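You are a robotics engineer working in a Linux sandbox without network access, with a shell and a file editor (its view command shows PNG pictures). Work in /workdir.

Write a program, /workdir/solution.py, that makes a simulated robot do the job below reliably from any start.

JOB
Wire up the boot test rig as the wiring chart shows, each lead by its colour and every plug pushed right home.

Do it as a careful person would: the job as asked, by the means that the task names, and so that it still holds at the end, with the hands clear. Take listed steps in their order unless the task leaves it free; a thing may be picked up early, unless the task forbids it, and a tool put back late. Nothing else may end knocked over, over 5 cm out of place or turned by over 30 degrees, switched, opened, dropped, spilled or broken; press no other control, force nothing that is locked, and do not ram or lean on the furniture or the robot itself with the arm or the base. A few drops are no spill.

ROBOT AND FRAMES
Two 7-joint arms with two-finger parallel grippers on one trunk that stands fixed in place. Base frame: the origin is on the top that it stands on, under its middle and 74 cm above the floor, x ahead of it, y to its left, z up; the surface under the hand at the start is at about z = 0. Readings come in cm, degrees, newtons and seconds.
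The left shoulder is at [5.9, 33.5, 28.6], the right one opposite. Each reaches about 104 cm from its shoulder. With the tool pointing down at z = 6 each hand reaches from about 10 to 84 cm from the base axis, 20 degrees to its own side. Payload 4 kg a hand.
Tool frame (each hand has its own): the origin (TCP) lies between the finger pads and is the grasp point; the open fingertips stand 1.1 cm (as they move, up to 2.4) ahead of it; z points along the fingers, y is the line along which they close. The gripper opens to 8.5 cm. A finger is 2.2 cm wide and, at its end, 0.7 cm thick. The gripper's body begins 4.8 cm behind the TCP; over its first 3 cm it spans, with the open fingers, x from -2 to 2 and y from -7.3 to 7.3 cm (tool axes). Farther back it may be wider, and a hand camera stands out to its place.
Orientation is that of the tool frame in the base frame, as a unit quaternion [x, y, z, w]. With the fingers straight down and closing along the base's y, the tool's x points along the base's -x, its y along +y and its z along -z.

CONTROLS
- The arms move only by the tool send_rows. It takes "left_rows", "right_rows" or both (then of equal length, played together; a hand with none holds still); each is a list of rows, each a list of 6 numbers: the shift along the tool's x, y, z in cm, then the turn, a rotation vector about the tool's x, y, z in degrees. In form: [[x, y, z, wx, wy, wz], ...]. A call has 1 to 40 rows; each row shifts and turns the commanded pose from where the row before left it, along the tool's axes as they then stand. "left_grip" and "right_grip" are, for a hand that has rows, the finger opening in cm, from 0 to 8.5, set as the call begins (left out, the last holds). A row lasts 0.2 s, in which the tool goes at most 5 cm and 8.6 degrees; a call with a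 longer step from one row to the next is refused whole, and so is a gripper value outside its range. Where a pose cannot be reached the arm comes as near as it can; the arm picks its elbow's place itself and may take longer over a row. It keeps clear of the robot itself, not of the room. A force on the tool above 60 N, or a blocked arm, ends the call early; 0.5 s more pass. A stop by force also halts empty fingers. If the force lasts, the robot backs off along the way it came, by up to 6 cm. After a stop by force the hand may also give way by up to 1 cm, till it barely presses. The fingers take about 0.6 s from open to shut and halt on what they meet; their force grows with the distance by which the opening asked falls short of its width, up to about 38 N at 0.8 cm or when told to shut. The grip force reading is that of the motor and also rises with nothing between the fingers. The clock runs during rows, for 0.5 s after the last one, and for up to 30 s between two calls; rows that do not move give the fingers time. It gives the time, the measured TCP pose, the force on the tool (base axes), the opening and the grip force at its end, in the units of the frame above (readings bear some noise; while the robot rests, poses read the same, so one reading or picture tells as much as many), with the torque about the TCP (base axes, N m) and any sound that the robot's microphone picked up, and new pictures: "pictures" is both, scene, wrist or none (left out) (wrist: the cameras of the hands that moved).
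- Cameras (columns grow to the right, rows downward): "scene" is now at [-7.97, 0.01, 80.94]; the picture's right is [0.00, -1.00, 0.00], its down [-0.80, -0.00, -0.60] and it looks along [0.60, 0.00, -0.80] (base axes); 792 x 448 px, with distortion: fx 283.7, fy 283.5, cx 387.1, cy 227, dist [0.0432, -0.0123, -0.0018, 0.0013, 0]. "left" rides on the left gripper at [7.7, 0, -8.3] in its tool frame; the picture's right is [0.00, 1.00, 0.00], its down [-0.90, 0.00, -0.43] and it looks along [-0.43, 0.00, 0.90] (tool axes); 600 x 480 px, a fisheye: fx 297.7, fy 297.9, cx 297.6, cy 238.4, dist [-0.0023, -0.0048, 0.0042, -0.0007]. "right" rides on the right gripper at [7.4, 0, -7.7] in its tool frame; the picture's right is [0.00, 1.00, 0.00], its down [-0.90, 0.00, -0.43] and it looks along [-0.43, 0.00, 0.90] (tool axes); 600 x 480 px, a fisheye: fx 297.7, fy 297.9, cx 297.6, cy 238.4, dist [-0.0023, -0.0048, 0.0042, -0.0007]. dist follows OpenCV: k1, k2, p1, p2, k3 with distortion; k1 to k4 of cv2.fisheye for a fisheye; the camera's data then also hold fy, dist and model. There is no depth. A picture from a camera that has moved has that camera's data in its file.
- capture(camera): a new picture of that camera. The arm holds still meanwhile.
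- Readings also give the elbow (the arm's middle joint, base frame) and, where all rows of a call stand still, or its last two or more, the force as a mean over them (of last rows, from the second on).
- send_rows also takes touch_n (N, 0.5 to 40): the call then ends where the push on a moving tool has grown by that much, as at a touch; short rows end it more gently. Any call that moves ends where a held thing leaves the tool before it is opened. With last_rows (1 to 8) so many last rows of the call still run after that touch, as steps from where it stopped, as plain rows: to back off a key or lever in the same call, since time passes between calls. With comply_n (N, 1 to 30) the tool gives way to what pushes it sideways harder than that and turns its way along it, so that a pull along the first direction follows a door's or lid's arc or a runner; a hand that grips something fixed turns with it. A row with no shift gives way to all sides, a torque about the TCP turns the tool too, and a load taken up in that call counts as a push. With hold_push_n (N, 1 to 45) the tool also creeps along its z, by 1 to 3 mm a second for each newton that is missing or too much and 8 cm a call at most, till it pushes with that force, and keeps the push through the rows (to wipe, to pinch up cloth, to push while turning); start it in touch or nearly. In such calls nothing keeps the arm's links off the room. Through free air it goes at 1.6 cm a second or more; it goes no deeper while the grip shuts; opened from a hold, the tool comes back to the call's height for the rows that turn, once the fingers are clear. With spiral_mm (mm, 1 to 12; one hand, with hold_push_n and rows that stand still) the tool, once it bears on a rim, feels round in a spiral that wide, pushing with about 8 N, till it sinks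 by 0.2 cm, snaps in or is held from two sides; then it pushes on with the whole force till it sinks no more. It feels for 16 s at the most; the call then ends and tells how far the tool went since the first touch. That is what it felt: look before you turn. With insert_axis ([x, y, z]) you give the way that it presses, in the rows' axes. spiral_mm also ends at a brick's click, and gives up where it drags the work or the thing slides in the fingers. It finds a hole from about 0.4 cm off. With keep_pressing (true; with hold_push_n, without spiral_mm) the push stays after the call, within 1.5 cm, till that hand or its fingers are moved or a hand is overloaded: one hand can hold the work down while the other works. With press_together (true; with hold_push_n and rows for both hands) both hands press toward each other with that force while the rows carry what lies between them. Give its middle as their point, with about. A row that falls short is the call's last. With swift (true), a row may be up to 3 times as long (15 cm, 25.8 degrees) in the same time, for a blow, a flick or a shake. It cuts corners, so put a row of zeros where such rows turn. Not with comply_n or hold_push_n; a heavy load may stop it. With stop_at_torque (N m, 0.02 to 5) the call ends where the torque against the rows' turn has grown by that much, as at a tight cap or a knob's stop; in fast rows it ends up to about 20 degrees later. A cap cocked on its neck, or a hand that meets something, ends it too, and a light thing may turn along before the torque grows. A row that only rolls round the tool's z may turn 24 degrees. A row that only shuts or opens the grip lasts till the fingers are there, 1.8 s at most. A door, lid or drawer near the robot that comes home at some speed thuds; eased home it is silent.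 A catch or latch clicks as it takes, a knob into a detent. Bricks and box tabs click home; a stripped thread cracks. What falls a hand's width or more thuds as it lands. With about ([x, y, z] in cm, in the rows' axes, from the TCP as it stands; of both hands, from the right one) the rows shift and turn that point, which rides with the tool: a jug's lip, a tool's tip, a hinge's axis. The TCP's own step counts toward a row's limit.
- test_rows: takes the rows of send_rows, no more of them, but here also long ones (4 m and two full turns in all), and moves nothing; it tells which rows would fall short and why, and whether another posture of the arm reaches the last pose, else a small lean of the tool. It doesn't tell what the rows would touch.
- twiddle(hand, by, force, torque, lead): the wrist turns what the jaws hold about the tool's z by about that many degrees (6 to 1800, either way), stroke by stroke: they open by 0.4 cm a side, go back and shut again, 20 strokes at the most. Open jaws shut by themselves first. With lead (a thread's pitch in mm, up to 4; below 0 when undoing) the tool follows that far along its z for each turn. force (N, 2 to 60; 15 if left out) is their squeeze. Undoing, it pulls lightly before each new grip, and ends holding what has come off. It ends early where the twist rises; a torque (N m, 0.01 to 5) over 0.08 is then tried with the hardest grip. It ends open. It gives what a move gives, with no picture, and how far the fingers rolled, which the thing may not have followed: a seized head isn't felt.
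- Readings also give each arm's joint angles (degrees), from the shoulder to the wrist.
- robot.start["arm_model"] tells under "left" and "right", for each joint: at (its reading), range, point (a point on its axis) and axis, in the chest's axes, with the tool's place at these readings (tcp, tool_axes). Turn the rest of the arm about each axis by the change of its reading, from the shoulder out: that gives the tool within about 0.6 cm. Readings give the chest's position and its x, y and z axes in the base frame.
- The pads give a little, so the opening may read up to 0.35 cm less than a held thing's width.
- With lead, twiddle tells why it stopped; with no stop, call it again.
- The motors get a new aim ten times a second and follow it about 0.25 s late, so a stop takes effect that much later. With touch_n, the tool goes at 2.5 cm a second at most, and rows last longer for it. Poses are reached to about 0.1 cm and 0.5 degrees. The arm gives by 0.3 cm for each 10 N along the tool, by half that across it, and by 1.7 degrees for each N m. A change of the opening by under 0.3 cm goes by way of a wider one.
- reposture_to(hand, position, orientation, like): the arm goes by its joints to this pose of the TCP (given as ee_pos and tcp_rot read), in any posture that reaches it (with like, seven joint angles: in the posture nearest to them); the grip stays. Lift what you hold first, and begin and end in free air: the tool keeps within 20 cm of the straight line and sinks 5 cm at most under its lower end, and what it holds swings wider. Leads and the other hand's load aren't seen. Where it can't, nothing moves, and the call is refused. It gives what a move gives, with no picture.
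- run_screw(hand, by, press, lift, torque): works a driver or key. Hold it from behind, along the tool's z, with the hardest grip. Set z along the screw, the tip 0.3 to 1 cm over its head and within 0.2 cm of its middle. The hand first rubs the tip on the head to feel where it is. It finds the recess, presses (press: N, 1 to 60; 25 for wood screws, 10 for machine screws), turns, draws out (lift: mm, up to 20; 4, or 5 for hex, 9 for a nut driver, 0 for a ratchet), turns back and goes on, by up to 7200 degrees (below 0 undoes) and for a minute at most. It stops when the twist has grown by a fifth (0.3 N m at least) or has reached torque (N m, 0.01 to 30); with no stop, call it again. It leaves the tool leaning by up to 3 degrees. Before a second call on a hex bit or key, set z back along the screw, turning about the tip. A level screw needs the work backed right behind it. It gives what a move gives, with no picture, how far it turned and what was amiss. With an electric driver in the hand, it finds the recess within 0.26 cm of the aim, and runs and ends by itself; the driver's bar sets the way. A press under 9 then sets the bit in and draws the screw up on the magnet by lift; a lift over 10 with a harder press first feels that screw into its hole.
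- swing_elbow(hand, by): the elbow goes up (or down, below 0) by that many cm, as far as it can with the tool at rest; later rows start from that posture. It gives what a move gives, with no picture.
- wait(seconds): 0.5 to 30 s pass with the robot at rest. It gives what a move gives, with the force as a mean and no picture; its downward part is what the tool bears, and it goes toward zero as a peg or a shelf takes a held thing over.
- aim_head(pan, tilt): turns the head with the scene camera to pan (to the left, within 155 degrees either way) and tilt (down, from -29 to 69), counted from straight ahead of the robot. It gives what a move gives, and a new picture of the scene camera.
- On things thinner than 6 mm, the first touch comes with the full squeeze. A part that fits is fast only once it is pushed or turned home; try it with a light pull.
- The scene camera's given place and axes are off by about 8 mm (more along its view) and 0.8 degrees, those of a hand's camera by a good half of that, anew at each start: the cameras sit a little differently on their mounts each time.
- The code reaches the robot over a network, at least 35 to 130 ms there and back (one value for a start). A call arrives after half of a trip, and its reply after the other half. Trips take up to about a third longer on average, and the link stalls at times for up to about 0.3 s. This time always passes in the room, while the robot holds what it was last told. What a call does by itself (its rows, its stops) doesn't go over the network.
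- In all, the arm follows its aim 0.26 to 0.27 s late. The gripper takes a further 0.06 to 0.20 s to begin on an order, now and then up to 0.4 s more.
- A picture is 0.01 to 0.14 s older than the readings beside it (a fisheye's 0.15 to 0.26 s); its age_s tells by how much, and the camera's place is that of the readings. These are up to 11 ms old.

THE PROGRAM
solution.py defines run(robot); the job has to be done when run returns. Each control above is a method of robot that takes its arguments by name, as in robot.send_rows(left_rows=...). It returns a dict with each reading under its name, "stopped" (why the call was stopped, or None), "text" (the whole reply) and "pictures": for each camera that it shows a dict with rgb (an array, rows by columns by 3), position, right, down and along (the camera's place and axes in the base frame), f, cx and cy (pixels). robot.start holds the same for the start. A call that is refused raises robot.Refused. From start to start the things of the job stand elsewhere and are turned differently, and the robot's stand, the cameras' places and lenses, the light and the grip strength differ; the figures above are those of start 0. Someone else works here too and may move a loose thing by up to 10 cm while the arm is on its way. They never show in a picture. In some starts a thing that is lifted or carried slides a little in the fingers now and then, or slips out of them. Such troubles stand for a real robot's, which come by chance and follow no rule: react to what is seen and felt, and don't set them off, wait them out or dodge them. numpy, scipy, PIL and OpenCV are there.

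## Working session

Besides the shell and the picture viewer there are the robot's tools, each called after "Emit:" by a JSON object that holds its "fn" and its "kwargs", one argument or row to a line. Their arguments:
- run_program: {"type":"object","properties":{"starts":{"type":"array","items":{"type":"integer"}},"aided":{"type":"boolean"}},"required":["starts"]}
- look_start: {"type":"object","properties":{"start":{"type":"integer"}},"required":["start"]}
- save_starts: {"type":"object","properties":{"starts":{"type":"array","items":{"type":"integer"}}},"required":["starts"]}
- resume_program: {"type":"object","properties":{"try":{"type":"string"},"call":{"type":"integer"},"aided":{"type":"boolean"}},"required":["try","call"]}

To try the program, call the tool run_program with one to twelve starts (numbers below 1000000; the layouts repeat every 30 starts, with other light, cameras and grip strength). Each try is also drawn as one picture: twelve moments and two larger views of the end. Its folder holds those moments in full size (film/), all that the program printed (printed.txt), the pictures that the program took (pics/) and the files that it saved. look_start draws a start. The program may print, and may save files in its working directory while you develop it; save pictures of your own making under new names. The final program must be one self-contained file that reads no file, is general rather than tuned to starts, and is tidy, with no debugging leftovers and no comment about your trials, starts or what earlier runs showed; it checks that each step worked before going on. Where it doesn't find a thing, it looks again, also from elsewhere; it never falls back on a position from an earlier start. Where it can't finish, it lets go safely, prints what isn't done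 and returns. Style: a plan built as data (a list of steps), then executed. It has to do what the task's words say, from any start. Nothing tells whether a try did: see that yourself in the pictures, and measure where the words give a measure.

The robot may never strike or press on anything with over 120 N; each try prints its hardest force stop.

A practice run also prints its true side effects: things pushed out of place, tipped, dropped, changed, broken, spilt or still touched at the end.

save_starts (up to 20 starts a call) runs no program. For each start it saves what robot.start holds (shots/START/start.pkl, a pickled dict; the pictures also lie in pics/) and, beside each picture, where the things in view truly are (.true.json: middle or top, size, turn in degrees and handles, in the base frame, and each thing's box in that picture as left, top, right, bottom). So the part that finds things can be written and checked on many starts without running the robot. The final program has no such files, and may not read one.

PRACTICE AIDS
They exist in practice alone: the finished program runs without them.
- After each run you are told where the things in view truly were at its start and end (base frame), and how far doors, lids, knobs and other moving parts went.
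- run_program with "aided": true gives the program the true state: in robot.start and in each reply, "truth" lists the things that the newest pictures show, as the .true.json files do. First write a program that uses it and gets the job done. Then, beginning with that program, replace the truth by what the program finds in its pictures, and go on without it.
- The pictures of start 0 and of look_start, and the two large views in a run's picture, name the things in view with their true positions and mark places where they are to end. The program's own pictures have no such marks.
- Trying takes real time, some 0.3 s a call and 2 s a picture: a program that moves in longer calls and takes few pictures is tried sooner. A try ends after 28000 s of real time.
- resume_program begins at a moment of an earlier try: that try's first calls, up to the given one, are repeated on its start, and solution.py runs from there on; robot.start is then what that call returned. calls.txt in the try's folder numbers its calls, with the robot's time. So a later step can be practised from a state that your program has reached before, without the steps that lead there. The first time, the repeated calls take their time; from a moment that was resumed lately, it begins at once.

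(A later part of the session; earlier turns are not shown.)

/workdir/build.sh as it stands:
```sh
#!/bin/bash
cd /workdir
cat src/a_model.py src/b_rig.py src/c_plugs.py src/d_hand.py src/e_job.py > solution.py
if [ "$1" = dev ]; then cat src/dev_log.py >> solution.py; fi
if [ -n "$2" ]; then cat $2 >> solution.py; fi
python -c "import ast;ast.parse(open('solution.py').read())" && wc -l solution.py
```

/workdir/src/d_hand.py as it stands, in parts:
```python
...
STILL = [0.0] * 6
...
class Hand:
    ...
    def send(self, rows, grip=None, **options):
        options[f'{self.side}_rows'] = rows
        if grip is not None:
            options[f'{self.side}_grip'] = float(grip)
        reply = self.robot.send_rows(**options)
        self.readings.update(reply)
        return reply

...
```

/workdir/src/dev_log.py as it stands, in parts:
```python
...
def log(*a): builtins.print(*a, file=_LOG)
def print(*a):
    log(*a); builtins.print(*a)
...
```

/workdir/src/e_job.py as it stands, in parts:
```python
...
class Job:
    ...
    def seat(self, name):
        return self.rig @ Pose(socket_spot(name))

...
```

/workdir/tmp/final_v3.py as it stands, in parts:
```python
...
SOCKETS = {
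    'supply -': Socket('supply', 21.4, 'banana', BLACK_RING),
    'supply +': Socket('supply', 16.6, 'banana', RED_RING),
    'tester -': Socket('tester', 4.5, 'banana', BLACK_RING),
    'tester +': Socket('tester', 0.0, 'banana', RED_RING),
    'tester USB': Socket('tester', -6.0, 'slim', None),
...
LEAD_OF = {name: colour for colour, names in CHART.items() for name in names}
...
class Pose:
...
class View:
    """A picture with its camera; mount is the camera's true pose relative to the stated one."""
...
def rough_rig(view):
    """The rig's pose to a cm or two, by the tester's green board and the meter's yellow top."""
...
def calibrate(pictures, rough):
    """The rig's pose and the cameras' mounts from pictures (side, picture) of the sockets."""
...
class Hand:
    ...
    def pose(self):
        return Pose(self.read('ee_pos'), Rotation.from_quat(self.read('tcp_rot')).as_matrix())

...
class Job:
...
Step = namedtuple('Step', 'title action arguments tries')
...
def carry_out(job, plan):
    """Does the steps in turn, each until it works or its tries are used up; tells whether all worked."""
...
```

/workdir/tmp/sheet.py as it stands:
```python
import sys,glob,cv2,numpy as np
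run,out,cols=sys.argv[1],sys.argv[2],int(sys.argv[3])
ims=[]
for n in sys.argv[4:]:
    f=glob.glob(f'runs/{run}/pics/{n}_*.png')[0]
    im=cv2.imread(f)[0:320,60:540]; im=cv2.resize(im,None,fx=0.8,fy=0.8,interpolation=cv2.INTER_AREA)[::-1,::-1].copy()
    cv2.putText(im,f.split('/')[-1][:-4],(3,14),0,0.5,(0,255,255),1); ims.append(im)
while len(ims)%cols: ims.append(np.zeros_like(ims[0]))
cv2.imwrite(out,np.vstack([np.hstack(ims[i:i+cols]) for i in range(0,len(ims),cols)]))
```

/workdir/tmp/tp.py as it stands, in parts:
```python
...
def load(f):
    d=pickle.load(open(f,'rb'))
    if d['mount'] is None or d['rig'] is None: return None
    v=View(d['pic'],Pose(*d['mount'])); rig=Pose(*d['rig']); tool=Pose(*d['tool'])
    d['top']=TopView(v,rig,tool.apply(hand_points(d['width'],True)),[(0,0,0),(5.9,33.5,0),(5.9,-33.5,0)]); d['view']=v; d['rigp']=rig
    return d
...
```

View /workdir/runs/039_start195/film.png

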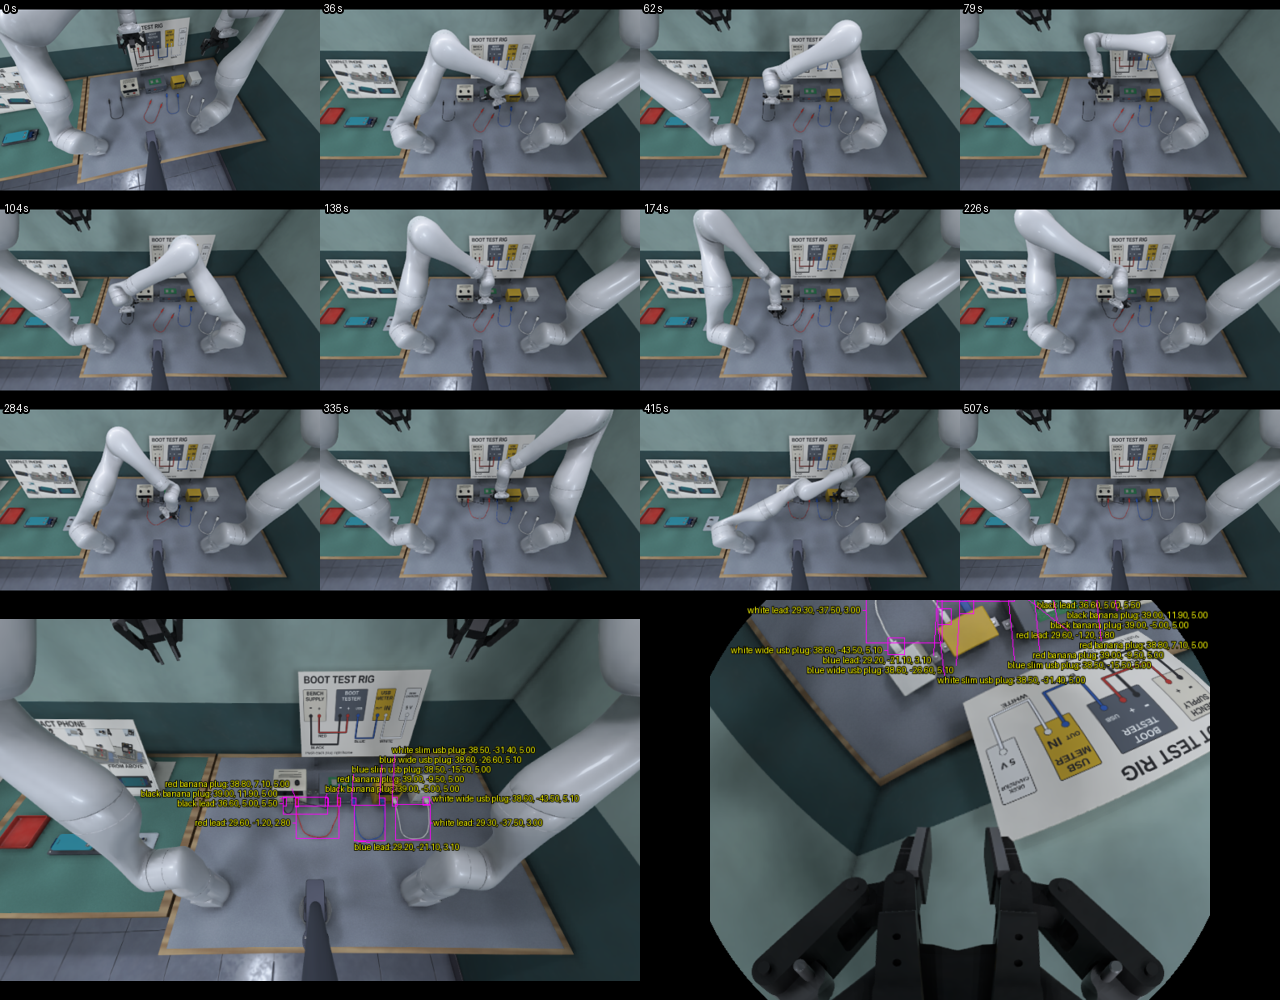

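View /workdir/runs/039_start280/film.png

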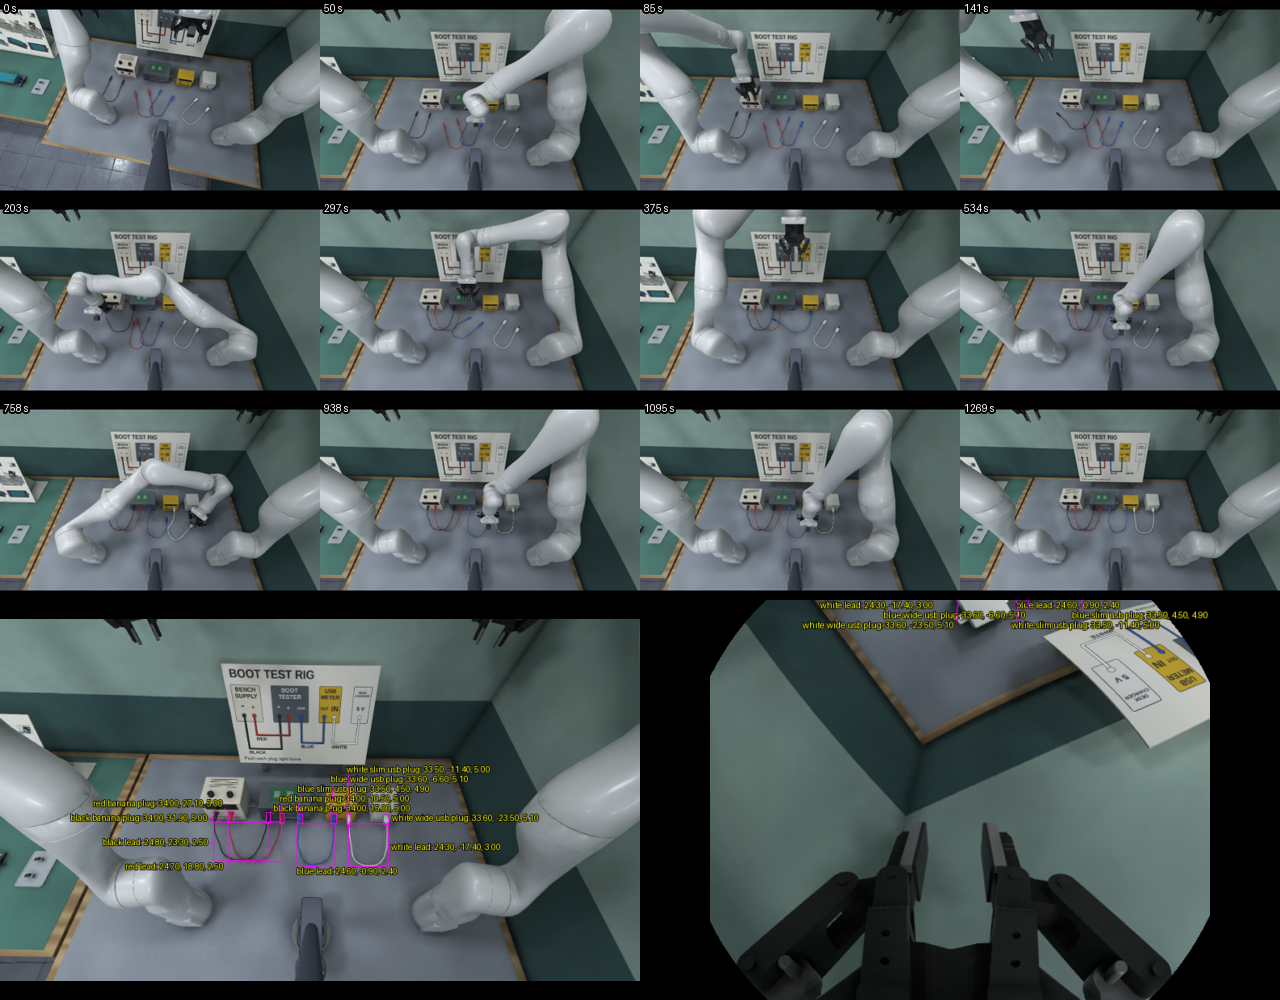

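```bash
cd /workdir && ls runs/039_start195/pics/*.png | sed 's/.*\///' | tr '\n' ' '; echo; head -5 runs/039_start195/calls.txt | cut -c1-250; grep -n "spiral" runs/039_start195/calls.txt | cut -c1-260; echo; ls runs/039_start280/pics/*.png | sed 's/.*\///' | tr '\n' ' '; echo;  grep -n "spiral" runs/039_start280/calls.txt | cut -c1-260
```

```text
000_left.png 000_right.png 000_scene.png 006_scene.png 009_left.png 013_left.png 016_left.png 020_left.png 023_left.png 030_right.png 033_right.png 037_right.png 040_right.png 043_right.png 048_right.png 051_right.png 055_right.png 059_right.png 083_left.png 087_left.png 104_left.png 124_left.png 128_left.png 144_left.png 147_left.png 166_left.png 169_left.png 184_left.png 187_left.png 205_right.png 208_right.png 224_right.png 229_left.png 247_right.png 253_left.png 272_right.png 291_right.png 295_right.png 310_right.png 313_right.png 316_right.png 
1 2.0 s send_rows
2 18.7 s reposture_to
3 20.5 s send_rows
4 23.1 s reposture_to
5 24.3 s aim_head

000_left.png 000_right.png 000_scene.png 006_scene.png 009_left.png 013_left.png 017_left.png 020_left.png 023_left.png 030_right.png 033_right.png 037_right.png 040_right.png 044_right.png 048_right.png 051_right.png 058_left.png 062_left.png 068_right.png 088_left.png 113_left.png 119_right.png 138_left.png 144_right.png 159_right.png 163_right.png 178_right.png 200_left.png 218_left.png 242_right.png 245_right.png 261_right.png 264_right.png 284_right.png 287_right.png 307_right.png 310_right.png 329_right.png 332_right.png 353_right.png 356_right.png 375_right.png 381_left.png 397_right.png 420_right.png 425_left.png 439_left.png 442_left.png 447_right.png 450_right.png 453_right.png 473_right.png 476_right.png 495_right.png 498_right.png 518_right.png 521_right.png 540_right.png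 544_right.png 564_left.png 567_left.png 573_right.png 576_right.png 579_right.png 597_right.png 600_right.png 620_right.png 623_right.png 642_right.png 645_right.png 664_right.png 667_right.png 683_left.png 686_left.png 691_right.png 
```

```bash
cd /workdir && python tmp/sheet.py 039_start195 tmp/s195.png 4 083 104 124 128 144 147 166 169 184 187 310 313 && python tmp/sheet.py 039_start280 tmp/s280.png 4 200 218 242 245 261 264 284 287 307 310 329 332 353 356 664 667
```

```text
(no output)
```

View /workdir/tmp/s195.png

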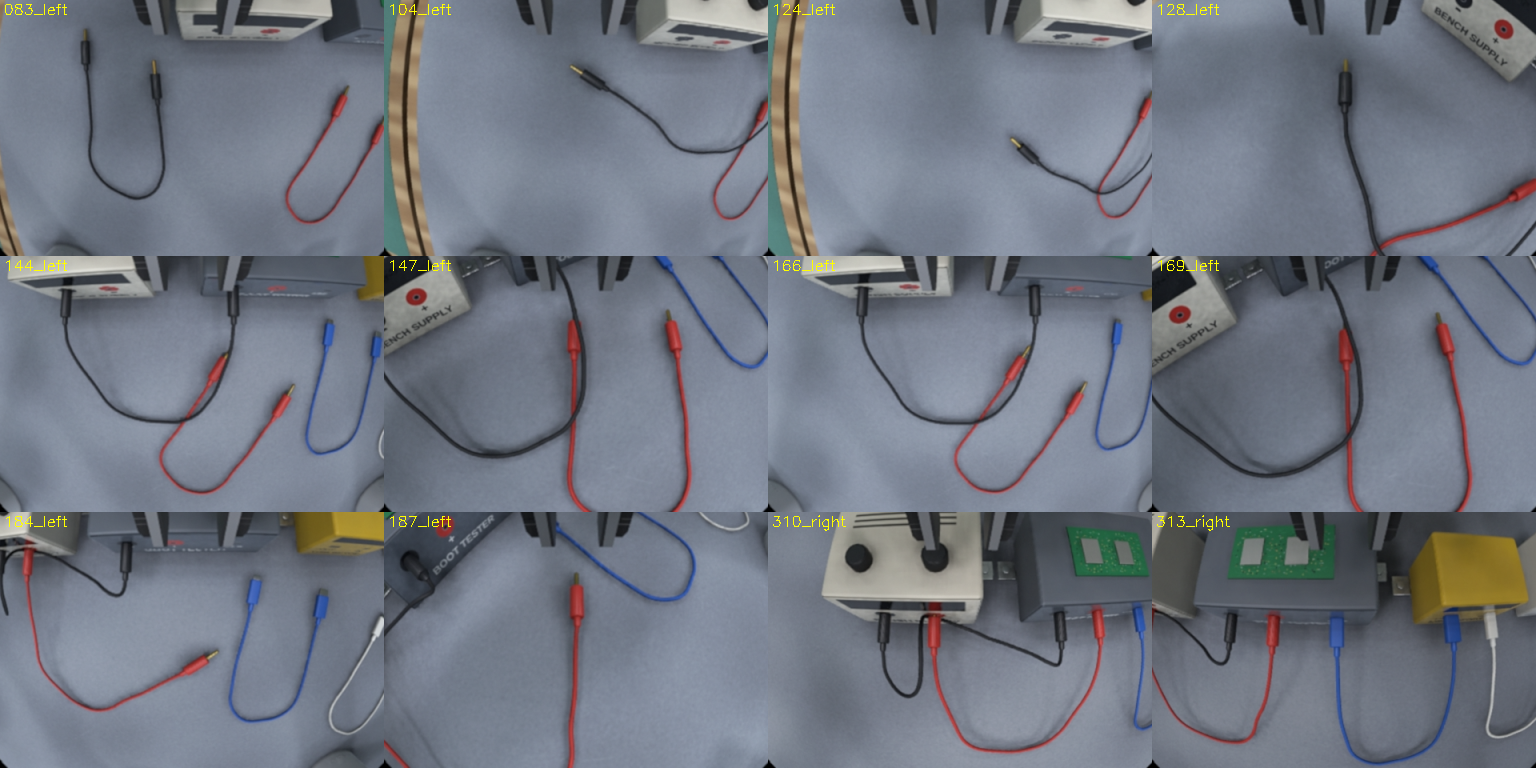

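View /workdir/tmp/s280.png

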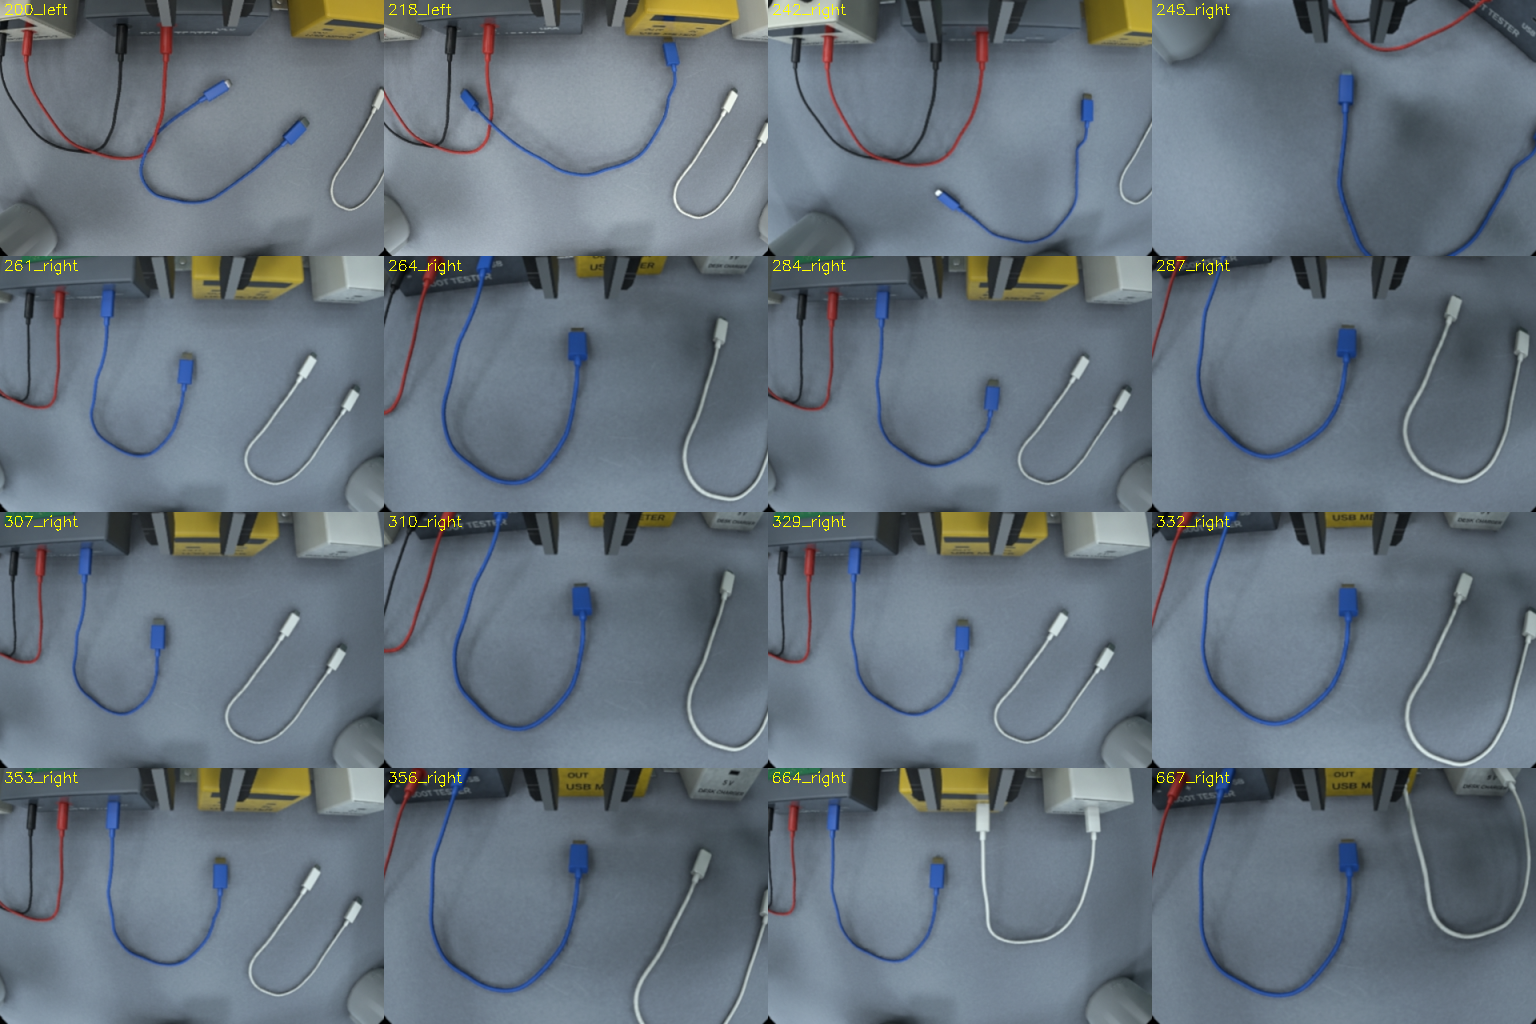

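```bash
cd /workdir && cat > tmp/zoomblue.py <<'E'
import sys,glob,cv2,numpy as np
run,out,cols=sys.argv[1],sys.argv[2],int(sys.argv[3])
ims=[]
for n in sys.argv[4:]:
    r=run
    if ':' in n: r,n=n.split(':')
    f=glob.glob(f'runs/{r}/pics/{n}_*.png')[0]
    im=cv2.imread(f)[150:260,255:345]; im=cv2.resize(im,None,fx=3,fy=3,interpolation=cv2.INTER_CUBIC)[::-1,::-1].copy()
    im=np.clip(im.astype(float)*1.6,0,255).astype(np.uint8)
    cv2.putText(im,f.split('/')[-1][:-4],(3,14),0,0.5,(0,255,255),1); ims.append(im)
while len(ims)%cols: ims.append(np.zeros_like(ims[0]))
cv2.imwrite(out,np.vstack([np.hstack(ims[i:i+cols]) for i in range(0,len(ims),cols)]))
E
python tmp/zoomblue.py 039_start280 tmp/z280.png 5 264 287 310 332 356 453 476 498 521 544 579 600 623 645 667; sed -n 240,275p runs/039_start280/calls.txt | tr '\n' ';'; cat tmp/mkresume.py; cat src/dev_log.py
```

```text
240 492.5 s send_rows;241 493.5 s send_rows;242 495.1 s send_rows;243 495.9 s send_rows;244 496.8 s send_rows;245 496.9 s test_rows;246 498.7 s send_rows;247 499.6 s send_rows;248 499.9 s test_rows;249 502.0 s send_rows;250 502.9 s send_rows;251 504.7 s send_rows;252 506.4 s send_rows;253 507.4 s send_rows;254 508.9 s send_rows;255 510.1 s send_rows;256 517.8 s send_rows;257 524.6 s send_rows;258 526.2 s send_rows;259 532.6 s send_rows;260 534.4 s send_rows;261 536.0 s send_rows;262 537.6 s send_rows;263 539.2 s send_rows;264 540.0 s send_rows;265 540.9 s send_rows;266 541.0 s test_rows;267 543.0 s send_rows;268 543.8 s send_rows;269 544.2 s test_rows;270 546.2 s send_rows;271 547.1 s send_rows;272 548.8 s send_rows;273 550.2 s send_rows;274 551.3 s send_rows;275 552.9 s send_rows;# usage: mkresume.py run call  -> tmp/res.py (overrides run to go on from that call)
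import sys,pickle,glob
run,call=sys.argv[1],int(sys.argv[2])
t=[float(l.split()[1]) for l in open(f'runs/{run}/calls.txt') if l.split()[0]==str(call)][0]
S=[pickle.load(open(f,'rb')) for f in sorted(glob.glob(f'runs/{run}/snap*'))]
m={s['side']:s['mount'] for s in S if s['mount']}
s=[s for s in S if s['time']<=t+0.2][-1]
L=lambda p:f'Pose({p[0].tolist()}, {p[1].tolist()})'
open('tmp/res.py','w').write(f'''
def run(robot):
    start = dict(robot.start)
    if 'arm_model' not in start: robot.start['arm_model'] = {pickle.load(open('shots/0/start.pkl','rb'))['arm_model']!r}
    job = Job(robot)
    job.rig = {L(s['rig'])}
    job.hands[0].mount, job.hands[1].mount = {L(m['left'])}, {L(m['right'])}
    job.seated = {s['seated']!r}
    job.working = min(job.hands, key=lambda h: h.pose.place[2])
    for _ in range(ROUNDS):
        wiring = [Step(f'Plug {{LEAD_OF[name]}} into {{name}}', job.connect, (name,), 5) for name in job.socket_order()]
        if wiring:
            carry_out(job, wiring + [Step('Look the plugs over', job.inspect, (), 2)])
    carry_out(job, [Step('Clear the hands', job.clear_hands, (), 2)])
    print('left', set(SOCKETS) - job.seated)
''')
print(t,s['seated'])


# ---- development logging (not part of the final program)
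import pickle, time as _time, traceback
np.set_printoptions(suppress=True, precision=2, linewidth=200)
import builtins
_LOG = open('log.txt', 'w', buffering=1)
def log(*a): builtins.print(*a, file=_LOG)
def print(*a):
    log(*a); builtins.print(*a)
FRONT = {'banana': 1.0, 'wide': 1.33, 'slim': 1.43}
COUNT = [0, 0]
LAST = {}
_send = Hand.send
def _true(truth, colour=None):
    out = []
    for t in truth or []:
        w = t['name'].split()
        if w[-1] == 'plug' and colour in (None, w[0]):
            turn = turned(t['yaw'] + 90)
            out.append((w[0], w[1], Pose(np.array(t['centre']) + turn[:, 0] * FRONT[w[1]], turn), t))
    return out
def send(self, rows, grip=None, **options):
    reply = _send(self, rows, grip, **options)
    COUNT[1] += 1
    if options.get('pictures'):
        COUNT[0] += 1
        p = reply['pictures'][self.side]
        p['truth'] = LAST['truth'] = reply.get('truth'); p['n'] = COUNT[0]
        pickle.dump(dict(pic=p, side=self.side, tool=(self.pose.place, self.pose.turn), width=self.read('grip_width'), time=reply['time'],
                         mount=self.mount and (self.mount.place, self.mount.turn), rig=JOB.rig and (JOB.rig.place, JOB.rig.turn), seated=set(JOB.seated)), open(f'snap_{COUNT[0]:03d}.pkl', 'wb'))
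    P = self.pose
    note = ''
    if JOB.rig and self.side == 'right' and self.read('elbow')[1] < JOB.rig.place[1] + BENCH_RIGHT + 9: note += f' ELBOW {self.read("elbow")}'
    if reply['stopped']: note += ' STOP ' + reply['stopped'][:70]
    if reply.get('heard'): note += f' HEARD {reply["heard"]}'
    if 'hold_push_n' in options: note += ' TEXT ' + reply['text'][:260].replace('\n', ' | ')
    if options.get('pictures'): note += f' SNAP {COUNT[0]}'
    log(f'      . {reply["time"]:6.1f} {self.side[0]} n{len(rows)} {P.place} yaw {(P.yaw % 360) - 180:.0f} w {self.read("grip_width")} F {np.array(self.read("force"))} q {np.round(self.read("joint angles")).astype(int)}{note}')
    return reply
Hand.send = send
def _wrap(cls, name, show=None):
    inner = getattr(cls, name)
    def outer(self, *args, **kw):
        log(f'   > {name}', *[a for a in args if isinstance(a, (str, float, bool))], *[f'{k}={v}' for k, v in kw.items() if isinstance(v, (str, float, bool))], getattr(self, 'side', ''))
        t0 = _time.process_time()
        out = inner(self, *args, **kw)
        if show: show(self, args, out)
        if _time.process_time() - t0 > 5: log(f'   < {name} cpu {_time.process_time() - t0:.1f}')
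        return out
    setattr(cls, name, outer)
def _err(colour, plug):
    T = sorted(_true(LAST.get('truth'), colour), key=lambda t: t[2].distance(plug.pose))
    if not T: return ''
    e = T[0][2].inverse() @ plug.pose
    return f'true {T[0][1]} err {e.place} {e.yaw:.1f} tilt {T[0][3].get("tilt")}'
def _plugs(self, args, out):
    for name, plug in out.items():
        log(f'     plug {name} {plug.kind} {plug.pose.place} {plug.pose.yaw:.0f} score {plug.score:.2f}', _err(LEAD_OF[name], plug))
def _in(self, args, out):
    log('     in socket', args[0], out and (round(out.score, 2), round(out.pose.distance(args[2]), 2), _err(args[0], out)))
_wrap(Job, 'loose_plugs', _plugs)
_wrap(TopView, 'plug_in', _in)
_wrap(Job, 'survey', lambda self, args, out: log('     rig', self.rig.place, self.rig.yaw))
_wrap(Job, 'socket_order', lambda self, args, out: log('     order', out))
_wrap(Job, 'take', lambda self, args, out: log('     took', out, 'aim', args[1].place))
for _name in ('connect', 'push_home', 'lay_aside', 'push_again', 'shift', 'inspect', 'steady', 'overview', 'scan'): _wrap(Job, _name)
_wrap(Hand, 'park')
_init = Job.__init__
def init(self, robot):
    global JOB
    JOB = self
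    _init(self, robot)
Job.__init__ = init
```

View /workdir/tmp/z280.png

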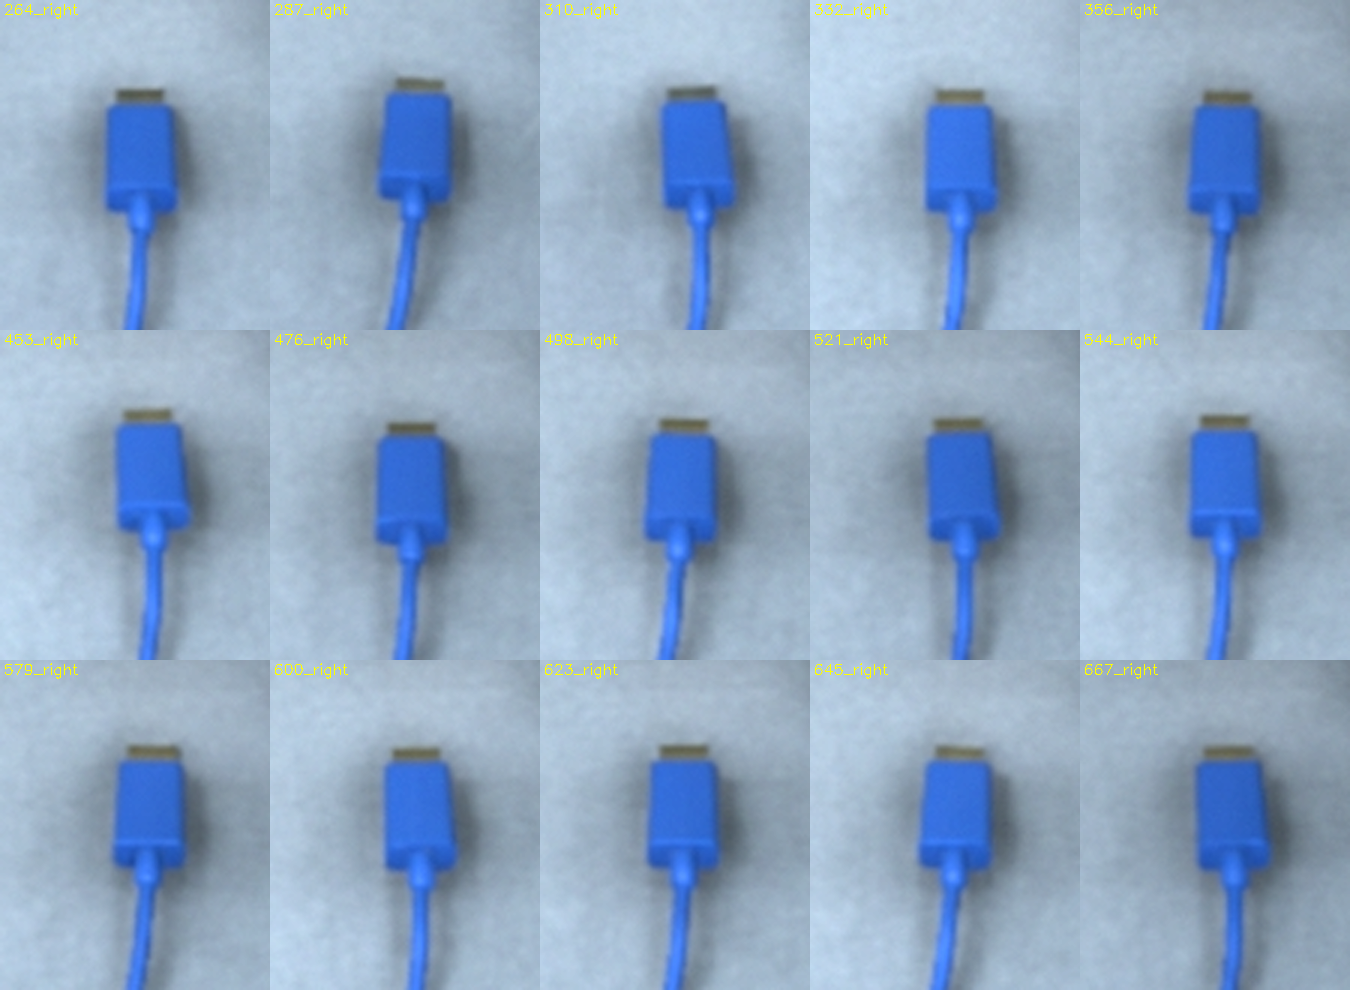

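```bash
cd /workdir && cat runs/039_start280/pics/264_right.json; echo; cat > tmp/mkresume2.py <<'E'
# usage: mkresume2.py run "seated,names" "todo,names" -> tmp/res.py ; rig and mounts from the run's own survey pictures
import sys,pickle,glob,json,cv2,numpy as np,importlib.util,os
run=sys.argv[1]
spec=importlib.util.spec_from_file_location('sol','tmp/final_v3.py'); S=importlib.util.module_from_spec(spec); spec.loader.exec_module(S)
def pic(f):
    d=json.load(open(f[:-4]+'.json')); d['rgb']=cv2.imread(f)[...,::-1].copy(); return d
def calib(run):
    fs=sorted(glob.glob(f'runs/{run}/pics/*.png')); fs=[f for f in fs if not os.path.basename(f).startswith('000')]
    rough=S.rough_rig(S.View(pic(fs[0])))
    pics=[(f.split('_')[-1][:-4],pic(f)) for f in fs[1:11]]
    return S.calibrate(pics,rough)
if __name__=='__main__':
    rig,m,ag=calib(run); print(rig.place,rig.yaw,ag)
    L=lambda p:f'Pose({p.place.tolist()}, {p.turn.tolist()})'
    seated=set(filter(None,sys.argv[2].split(','))); todo=sys.argv[3].split(',')
    open('tmp/res.py','w').write(f'''
def run(robot):
    if 'arm_model' not in robot.start: robot.start['arm_model'] = {pickle.load(open('shots/0/start.pkl','rb'))['arm_model']!r}
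    job = Job(robot)
    job.rig = {L(rig)}
    job.hands[0].mount, job.hands[1].mount = {L(m['left'])}, {L(m['right'])}
    job.seated = {seated!r}
    job.working = min(job.hands, key=lambda h: h.pose.place[2])
    carry_out(job, [Step(f'Plug {{LEAD_OF[name]}} into {{name}}', job.connect, (name,), {sys.argv[4] if len(sys.argv)>4 else 2}) for name in {todo!r}] + [Step('Look', job.inspect, (), 1)])
    print('left', set(SOCKETS) - job.seated)
''')
E
python tmp/mkresume2.py 039_start280 "supply -,supply +,tester -,tester +,tester USB" "meter OUT" 2; sed -n 225,262p runs/039_start280/calls.txt | tr '\n' ';'
```

```text
{"position": [16.99, -2.5, 18.78], "right": [0.0979, 0.9952, -0.0027], "down": [0.8309, -0.0802, 0.5507], "along": [0.5479, -0.0562, -0.8347], "f": 297.7, "cx": 297.6, "cy": 238.4, "fy": 297.9, "dist": [-0.0023, -0.0048, 0.0042, -0.0007], "model": "fisheye", "age_s": 0.211}
[34.96504817 10.48365131  0.06442985] 0.018161969008205946 {'left': 22, 'right': 22}
225 444.7 s send_rows;226 445.0 s test_rows;227 447.1 s send_rows;228 447.9 s send_rows;229 449.6 s send_rows;230 451.0 s send_rows;231 452.1 s send_rows;232 453.7 s send_rows;233 455.1 s send_rows;234 462.1 s send_rows;235 462.9 s send_rows;236 480.6 s send_rows;237 482.2 s send_rows;238 488.8 s send_rows;239 490.6 s send_rows;240 492.5 s send_rows;241 493.5 s send_rows;242 495.1 s send_rows;243 495.9 s send_rows;244 496.8 s send_rows;245 496.9 s test_rows;246 498.7 s send_rows;247 499.6 s send_rows;248 499.9 s test_rows;249 502.0 s send_rows;250 502.9 s send_rows;251 504.7 s send_rows;252 506.4 s send_rows;253 507.4 s send_rows;254 508.9 s send_rows;255 510.1 s send_rows;256 517.8 s send_rows;257 524.6 s send_rows;258 526.2 s send_rows;259 532.6 s send_rows;260 534.4 s send_rows;261 536.0 s send_rows;262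 537.6 s send_rows;
```

```bash
cd /workdir && sed -n 205,226p runs/039_start280/calls.txt | tr '\n' ';'; cat >> tmp/res.py <<'E'
_ph = Job.push_home
def ph(self, hand, held, name, was_in):
    p = hand.send([STILL], pictures='wrist')
    for t in p.get('truth') or []:
        if 'blue' in t['name']: log('   TRUTH', t)
    log('   model', (hand.pose @ held).place, (hand.pose @ held).yaw, 'seat', self.seat(name).place)
    try:
        _ph(self, hand, held, name, was_in)
    finally:
        p = hand.send([STILL], pictures='wrist')
        for t in p.get('truth') or []:
            if 'blue' in t['name']: log('   TRUTH', t)
        log('   model', (hand.pose @ held).place, (hand.pose @ held).yaw)
Job.push_home = ph
E
./build.sh dev tmp/res.py
```

```text
205 405.1 s send_rows;206 405.1 s test_rows;207 407.9 s send_rows;208 409.5 s send_rows;209 410.1 s test_rows;210 413.0 s send_rows;211 413.9 s send_rows;212 415.7 s send_rows;213 417.1 s send_rows;214 418.2 s send_rows;215 419.8 s send_rows;216 420.8 s send_rows;217 432.8 s send_rows;218 433.7 s send_rows;219 437.7 s send_rows;220 439.5 s send_rows;221 440.5 s send_rows;222 442.1 s send_rows;223 442.2 s test_rows;224 443.9 s send_rows;225 444.7 s send_rows;226 445.0 s test_rows;1289 solution.py
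```

Emit:
{"fn": "resume_program", "kwargs": {
  "try": "039_start280",
  "call": 222,
  "aided": true
}}

```text
start 280: the program ran to its end; ended at 549 s after 54 calls; force stops 0; side effects: none; picture: runs/040_start280/film.png
truly, at the start (base frame, cm): black lead middle [21.1, 36.8, 0.2]; black banana plug middle [31.7, 40.2, 0.6], turned -96.0 degrees; black banana plug middle [30.7, 31.3, 0.6], turned -96.0 degrees; red lead middle [15.0, 12.6, 0.3]; red banana plug middle [23.1, 20.6, 0.6], turned -69.0 degrees; red banana plug middle [26.0, 12.2, 0.6], turned -68.0 degrees; blue lead middle [17.0, 4.4, 0.3]; blue slim usb plug middle [27.8, 5.2, 0.4], turned -108.0 degrees; blue wide usb plug middle [24.6, -3.2, 0.5], turned -112.0 degrees; white lead middle [16.0, -16.5, 0.2]; white slim usb plug middle [26.6, -18.3, 0.4], turned -125.0 degrees; white wide usb plug middle [21.5, -25.8, 0.5], turned -125.0 degrees
truly, at the end (base frame, cm): black lead middle [24.8, 23.3, 2.5]; black banana plug middle [34.0, 31.9, 5.0], turned -90.0 degrees; black banana plug middle [34.0, 15.0, 5.0], turned -90.0 degrees; red lead middle [24.7, 18.8, 2.5]; red banana plug middle [34.0, 27.1, 5.0], turned -90.0 degrees; red banana plug middle [34.0, 10.5, 5.0], turned -90.0 degrees; blue lead middle [20.9, 1.2, 1.7]; blue slim usb plug middle [33.5, 4.5, 5.0], turned -91.0 degrees; blue wide usb plug middle [25.5, -6.6, 0.8], turned -92.0 degrees; white lead middle [16.0, -16.5, 0.2]; white slim usb plug middle [26.6, -18.3, 0.4], turned -125.0 degrees; white wide usb plug middle [21.5, -25.8, 0.5], turned -125.0 degrees
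Plug blue into meter OUT: its plug didn't snap in
Plug blue into meter OUT: its plug didn't snap in
left {'charger 5V', 'meter OUT', 'meter IN'}
```

```bash
cd /workdir && cut -c1-520 runs/040_start280/log.txt | head -75
```

```text
   > connect meter OUT 
   > overview -6.616171229306099 
      .  443.8 r n5 [33.91 -6.59 17.05] yaw 0 w 2.56 F [ 0.2 -0.6 -0.3] q [ 14  35 -32  95   4  70 135]
      .  444.7 r n1 [33.93 -6.6  17.04] yaw 0 w 2.56 F [ 0.7 -0.5 -0.2] q [ 14  35 -32  95   4  70 135] SNAP 1
   > loose_plugs blue 
     plug meter OUT wide [27.86 -3.47  0.45] -7 score 0.99 true wide err [ 0.04 -0.05 -0.35] -2.0 tilt 73
      .  447.1 r n7 [25.72 -3.2  11.52] yaw -7 w 2.56 F [-1.  -0.3 -0.4] q [ 48  23 -19 122  26  36  86]
      .  447.9 r n1 [25.73 -3.2  11.56] yaw -7 w 2.56 F [-0.8  0.6  0.1] q [ 48  23 -19 122  26  36  86] SNAP 2
   > take 1.6 
      .  449.6 r n5 [25.92 -3.24  3.79] yaw -5 w 2.56 F [-0.5 -0.1 -0.4] q [ 55  34 -10 126  37  22  77]
      .  451.1 r n4 [25.94 -3.22  2.89] yaw -5 w 2.56 F [ 0.2  0.2 -0.1] q [ 56  35  -8 127  38  20  76]
      .  452.1 r n1 [25.94 -3.23  2.89] yaw -5 w 1.87 F [-0.5  0.2  0.6] q [ 56  35  -8 127  38  20  76]
      .  453.6 r n6 [25.91 -3.28  2.56] yaw -5 w 1.87 F [-0.8 -0.1  1.6] q [ 56  35  -8 127  39  19  75] STOP stopped in row 5 (right hand): the force on the tool changed by as muc
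      .  454.8 r n1 [25.94 -3.27  2.57] yaw -5 w 1.61 F [ 0.4 -0.2  0.2] q [ 56  35  -8 126  39  19  76]
     took True aim [25.9  -3.24  2.49]
      .  461.8 r n10 [31.48 -6.62  7.15] yaw 0 w 1.61 F [-0.2  0.9 -0.2] q [ 38  29 -17 125  35  26  96]
      .  462.6 r n1 [31.51 -6.61  7.18] yaw 0 w 1.61 F [-0.7 -0.4 -0.2] q [ 38  29 -17 125  35  26  96] SNAP 3
   TRUTH {'name': 'blue lead', 'centre': [23.8, -0.6, 3.3], 'corners': [[31.6, 4.5, 5.1], [20.0, 3.3, 1.7], [19.7, -4.2, 1.9], [30.1, -6.6, 5.9]], 'top_z': 6.0}
   TRUTH {'name': 'blue slim usb plug', 'centre': [33.5, 4.5, 5.1], 'size': [1.3, 0.8, 4.2], 'yaw': -90.0, 'tilt': 88, 'foot_top_z': [4.6, 5.5]}
   TRUTH {'name': 'blue wide usb plug', 'centre': [32.1, -6.6, 5.4], 'size': [1.6, 0.9, 4.5], 'yaw': -90.0, 'tilt': 76, 'foot_top_z': [4.4, 6.4]}
   model [33.62 -6.59  5.07] 0.3508679804783482 seat [34.97 -6.62  5.07]
   > push_home meter OUT False 
      .  470.2 r n2 [33.1  -6.64  7.65] yaw 1 w 1.61 F [-2.7 -0.2 -0.3] q [ 23  34 -29 116  26  36 112] STOP stopped in row 2 (right hand): it sank and bears again, or is held fro TEXT time: 470.2 | left_ee_pos: [50.04, 34.98, 53.01] | left_tcp_rot: [-0.258, 0.958, 0.035, 0.125] | left_force: [1.0, -0.4, -0.5] | left_mean force: [-0.03, 0.0, 0.04] | left_torque: [0.0, -0.01, 0.01] | left_grip_width: 2.95 | left_grasp_force: 0.0 | left_joint angles: [-8.1, 1
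      .  471.0 r n1 [33.06 -6.63  7.67] yaw 1 w 1.61 F [-1.6 -1.3  1. ] q [ 23  34 -29 116  26  37 112] SNAP 4
   TRUTH {'name': 'blue lead', 'centre': [24.3, -1.0, 4.1], 'corners': [[31.5, -6.7, 6.6], [31.6, 4.5, 5.1], [20.3, 2.8, 2.5], [20.6, -4.9, 3.5]], 'top_z': 6.9}
   TRUTH {'name': 'blue slim usb plug', 'centre': [33.5, 4.5, 5.1], 'size': [1.3, 0.8, 4.2], 'yaw': -90.0, 'tilt': 88, 'foot_top_z': [4.6, 5.5]}
   TRUTH {'name': 'blue wide usb plug', 'centre': [33.4, -6.6, 5.8], 'size': [1.6, 0.9, 4.5], 'yaw': -89.0, 'tilt': 67, 'foot_top_z': [4.5, 7.1]}
   model [34.81 -6.59  5.25] 1.0666388883497653
   > lay_aside meter OUT 
      .  472.6 r n5 [30.63 -6.62  7.66] yaw 1 w 1.61 F [-0.4  1.2  0.6] q [ 25  32 -29 119  26  35 109]
      .  479.3 r n10 [22.87 -6.55  6.08] yaw 0 w 1.61 F [-0.9 -1.  -0.2] q [ 52  28 -15 134  42  22  75]
      .  481.1 r n3 [22.87 -6.6   3.2 ] yaw 0 w 1.61 F [-0.1  0.3  0.1] q [ 59  32  -7 135  49  15  68]
      .  482.8 r n5 [22.91 -6.54  2.56] yaw 0 w 1.61 F [-0.4  0.1  0.3] q [ 60  33  -5 135  50  13  66] STOP stopped in row 5 (right hand): the force on the tool changed by as muc
      .  483.8 r n1 [22.9  -6.54  2.55] yaw 0 w 2.57 F [ 0.4 -0.4  0.8] q [ 60  33  -5 135  50  13  66]
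      .  485.4 r n5 [22.14 -6.59 10.58] yaw -0 w 2.57 F [ 0.   0.3 -0.1] q [ 45  21 -25 131  33  31  83]
Plug blue into meter OUT: its plug didn't snap in
   > steady 
      .  486.2 r n1 [22.15 -6.58 10.53] yaw 0 w 2.57 F [ 0.5  0.2 -0.2] q [ 45  21 -25 131  33  31  83]
      .  487.1 r n1 [22.24 -6.63 11.51] yaw -0 w 2.57 F [-0.3  0.9  0.3] q [ 44  19 -27 130  31  33  85]
   > connect meter OUT 
   > overview -3.5946916025348745 
      .  489.3 r n7 [34.03 -3.53 17.05] yaw 0 w 2.57 F [ 0.9  1.3 -0.1] q [ 16  38 -34  91   6  71 130]
      .  490.1 r n1 [33.99 -3.53 17.  ] yaw 0 w 2.57 F [ 0.4  0.1 -0.6] q [ 16  37 -34  91   6  70 130] SNAP 5
   > loose_plugs blue 
     plug meter OUT wide [24.74 -7.06  0.45] -4 score 0.99 true wide err [-0.08 -0.   -0.35] 2.9 tilt 73
   > plug_in blue wide 
     in socket blue None
      .  492.5 r n7 [22.48 -6.98 11.51] yaw -4 w 2.57 F [-0.8  0.3  0.6] q [ 46  19 -24 130  29  33  83]
      .  493.3 r n1 [22.5  -6.98 11.55] yaw -4 w 2.57 F [ 0.1 -1.3 -0.3] q [ 46  19 -24 130  29  33  83] SNAP 6
   > take 1.6 
      .  495.2 r n5 [22.84 -6.81  3.8 ] yaw -7 w 2.57 F [-0.9  0.2  0.5] q [ 58  31  -9 134  44  18  65]
      .  496.6 r n4 [22.92 -6.71  2.92] yaw -7 w 2.57 F [-0.4  0.7  0.1] q [ 60  32  -6 134  46  15  63]
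      .  497.6 r n1 [22.92 -6.73  2.91] yaw -7 w 1.86 F [ 0.4  0.3 -0.8] q [ 60  32  -6 134  46  15  63]
      .  499.1 r n6 [22.91 -6.75  2.54] yaw -7 w 1.86 F [0.6 0.5 0.7] q [ 61  33  -5 135  47  14  62] STOP stopped in row 5 (right hand): the force on the tool changed by as muc
      .  500.2 r n1 [22.91 -6.74  2.55] yaw -7 w 1.58 F [1.3 0.5 0.2] q [ 60  33  -5 135  47  14  62]
     took True aim [22.85 -6.79  2.49]
      .  508.0 r n12 [31.57 -6.6   7.24] yaw 0 w 1.58 F [ 0.2  0.  -0.6] q [ 35  30 -21 124  38  28  93]
      .  508.8 r n1 [31.57 -6.6   7.23] yaw 0 w 1.58 F [-0.4 -0.8 -0.3] q [ 35  30 -21 125  38  28  93] SNAP 7
   TRUTH {'name': 'blue lead', 'centre': [23.8, -0.6, 3.4], 'corners': [[31.6, 4.6, 5.0], [20.3, 3.5, 1.7], [19.7, -4.2, 2.2], [30.2, -6.6, 6.1]], 'top_z': 6.3}
   TRUTH {'name': 'blue slim usb plug', 'centre': [33.5, 4.5, 5.0], 'size': [1.3, 0.8, 4.2], 'yaw': -91.0, 'tilt': 90, 'foot_top_z': [4.6, 5.4]}
   TRUTH {'name': 'blue wide usb plug', 'centre': [32.2, -6.6, 5.5], 'size': [1.6, 0.9, 4.5], 'yaw': -90.0, 'tilt': 74, 'foot_top_z': [4.4, 6.6]}
   model [33.66 -6.6   5.14] 0.22067358116509625 seat [34.97 -6.62  5.07]
   > push_home meter OUT False 
      .  519.9 r n2 [32.95 -6.53  7.7 ] yaw -1 w 1.58 F [-2.3  0.   0.4] q [ 22  34 -31 116  28  38 108] STOP stopped in row 2 (right hand): it sank and bears again, or is held fro TEXT time: 519.9 | left_ee_pos: [50.04, 34.98, 53.02] | left_tcp_rot: [-0.258, 0.958, 0.035, 0.125] | left_force: [-0.6, 0.5, 0.1] | left_mean force: [-0.04, -0.06, 0.01] | left_torque: [-0.02, 0.01, 0.03] | left_grip_width: 2.95 | left_grasp_force: 0.0 | left_joint angles: [-8.1,
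      .  520.8 r n1 [32.9  -6.52  7.75] yaw -1 w 1.58 F [-3.3 -0.8  2.1] q [ 21  34 -32 116  28  38 108] SNAP 8
   TRUTH {'name': 'blue lead', 'centre': [24.2, -0.8, 4.2], 'corners': [[31.6, 4.6, 5.0], [20.3, 3.0, 2.4], [20.5, -4.7, 3.8], [31.4, -6.5, 6.8]], 'top_z': 7.2}
   TRUTH {'name': 'blue slim usb plug', 'centre': [33.5, 4.5, 5.0], 'size': [1.3, 0.8, 4.2], 'yaw': -91.0, 'tilt': 90, 'foot_top_z': [4.6, 5.4]}
   TRUTH {'name': 'blue wide usb plug', 'centre': [33.2, -6.5, 5.9], 'size': [1.6, 0.9, 4.5], 'yaw': -91.0, 'tilt': 65, 'foot_top_z': [4.6, 7.3]}
   model [34.63 -6.56  5.35] -1.1646013337823258
   > lay_aside meter OUT 
      .  522.4 r n5 [30.55 -6.52  7.74] yaw -1 w 1.58 F [-1.1  0.1  0.2] q [ 24  33 -32 119  28  36 105]
      .  528.2 r n8 [24.8  -6.55  5.95] yaw -0 w 1.58 F [-0.4  0.5 -0.3] q [ 47  29 -19 132  44  23  76]
      .  529.9 r n3 [24.87 -6.64  3.26] yaw -0 w 1.58 F [ 0.4 -0.4 -0.6] q [ 52  33 -11 133  50  17  69]
      .  531.7 r n5 [24.9  -6.6   2.54] yaw -0 w 1.58 F [ 0.4 -0.1  1. ] q [ 54  34  -9 133  52  15  68] STOP stopped in row 5 (right hand): the force on the tool changed by as muc
      .  532.7 r n1 [24.81 -6.62  2.57] yaw -0 w 2.57 F [-0.6 -0.2  0.8] q [ 54  34  -9 133  52  15  68]
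```

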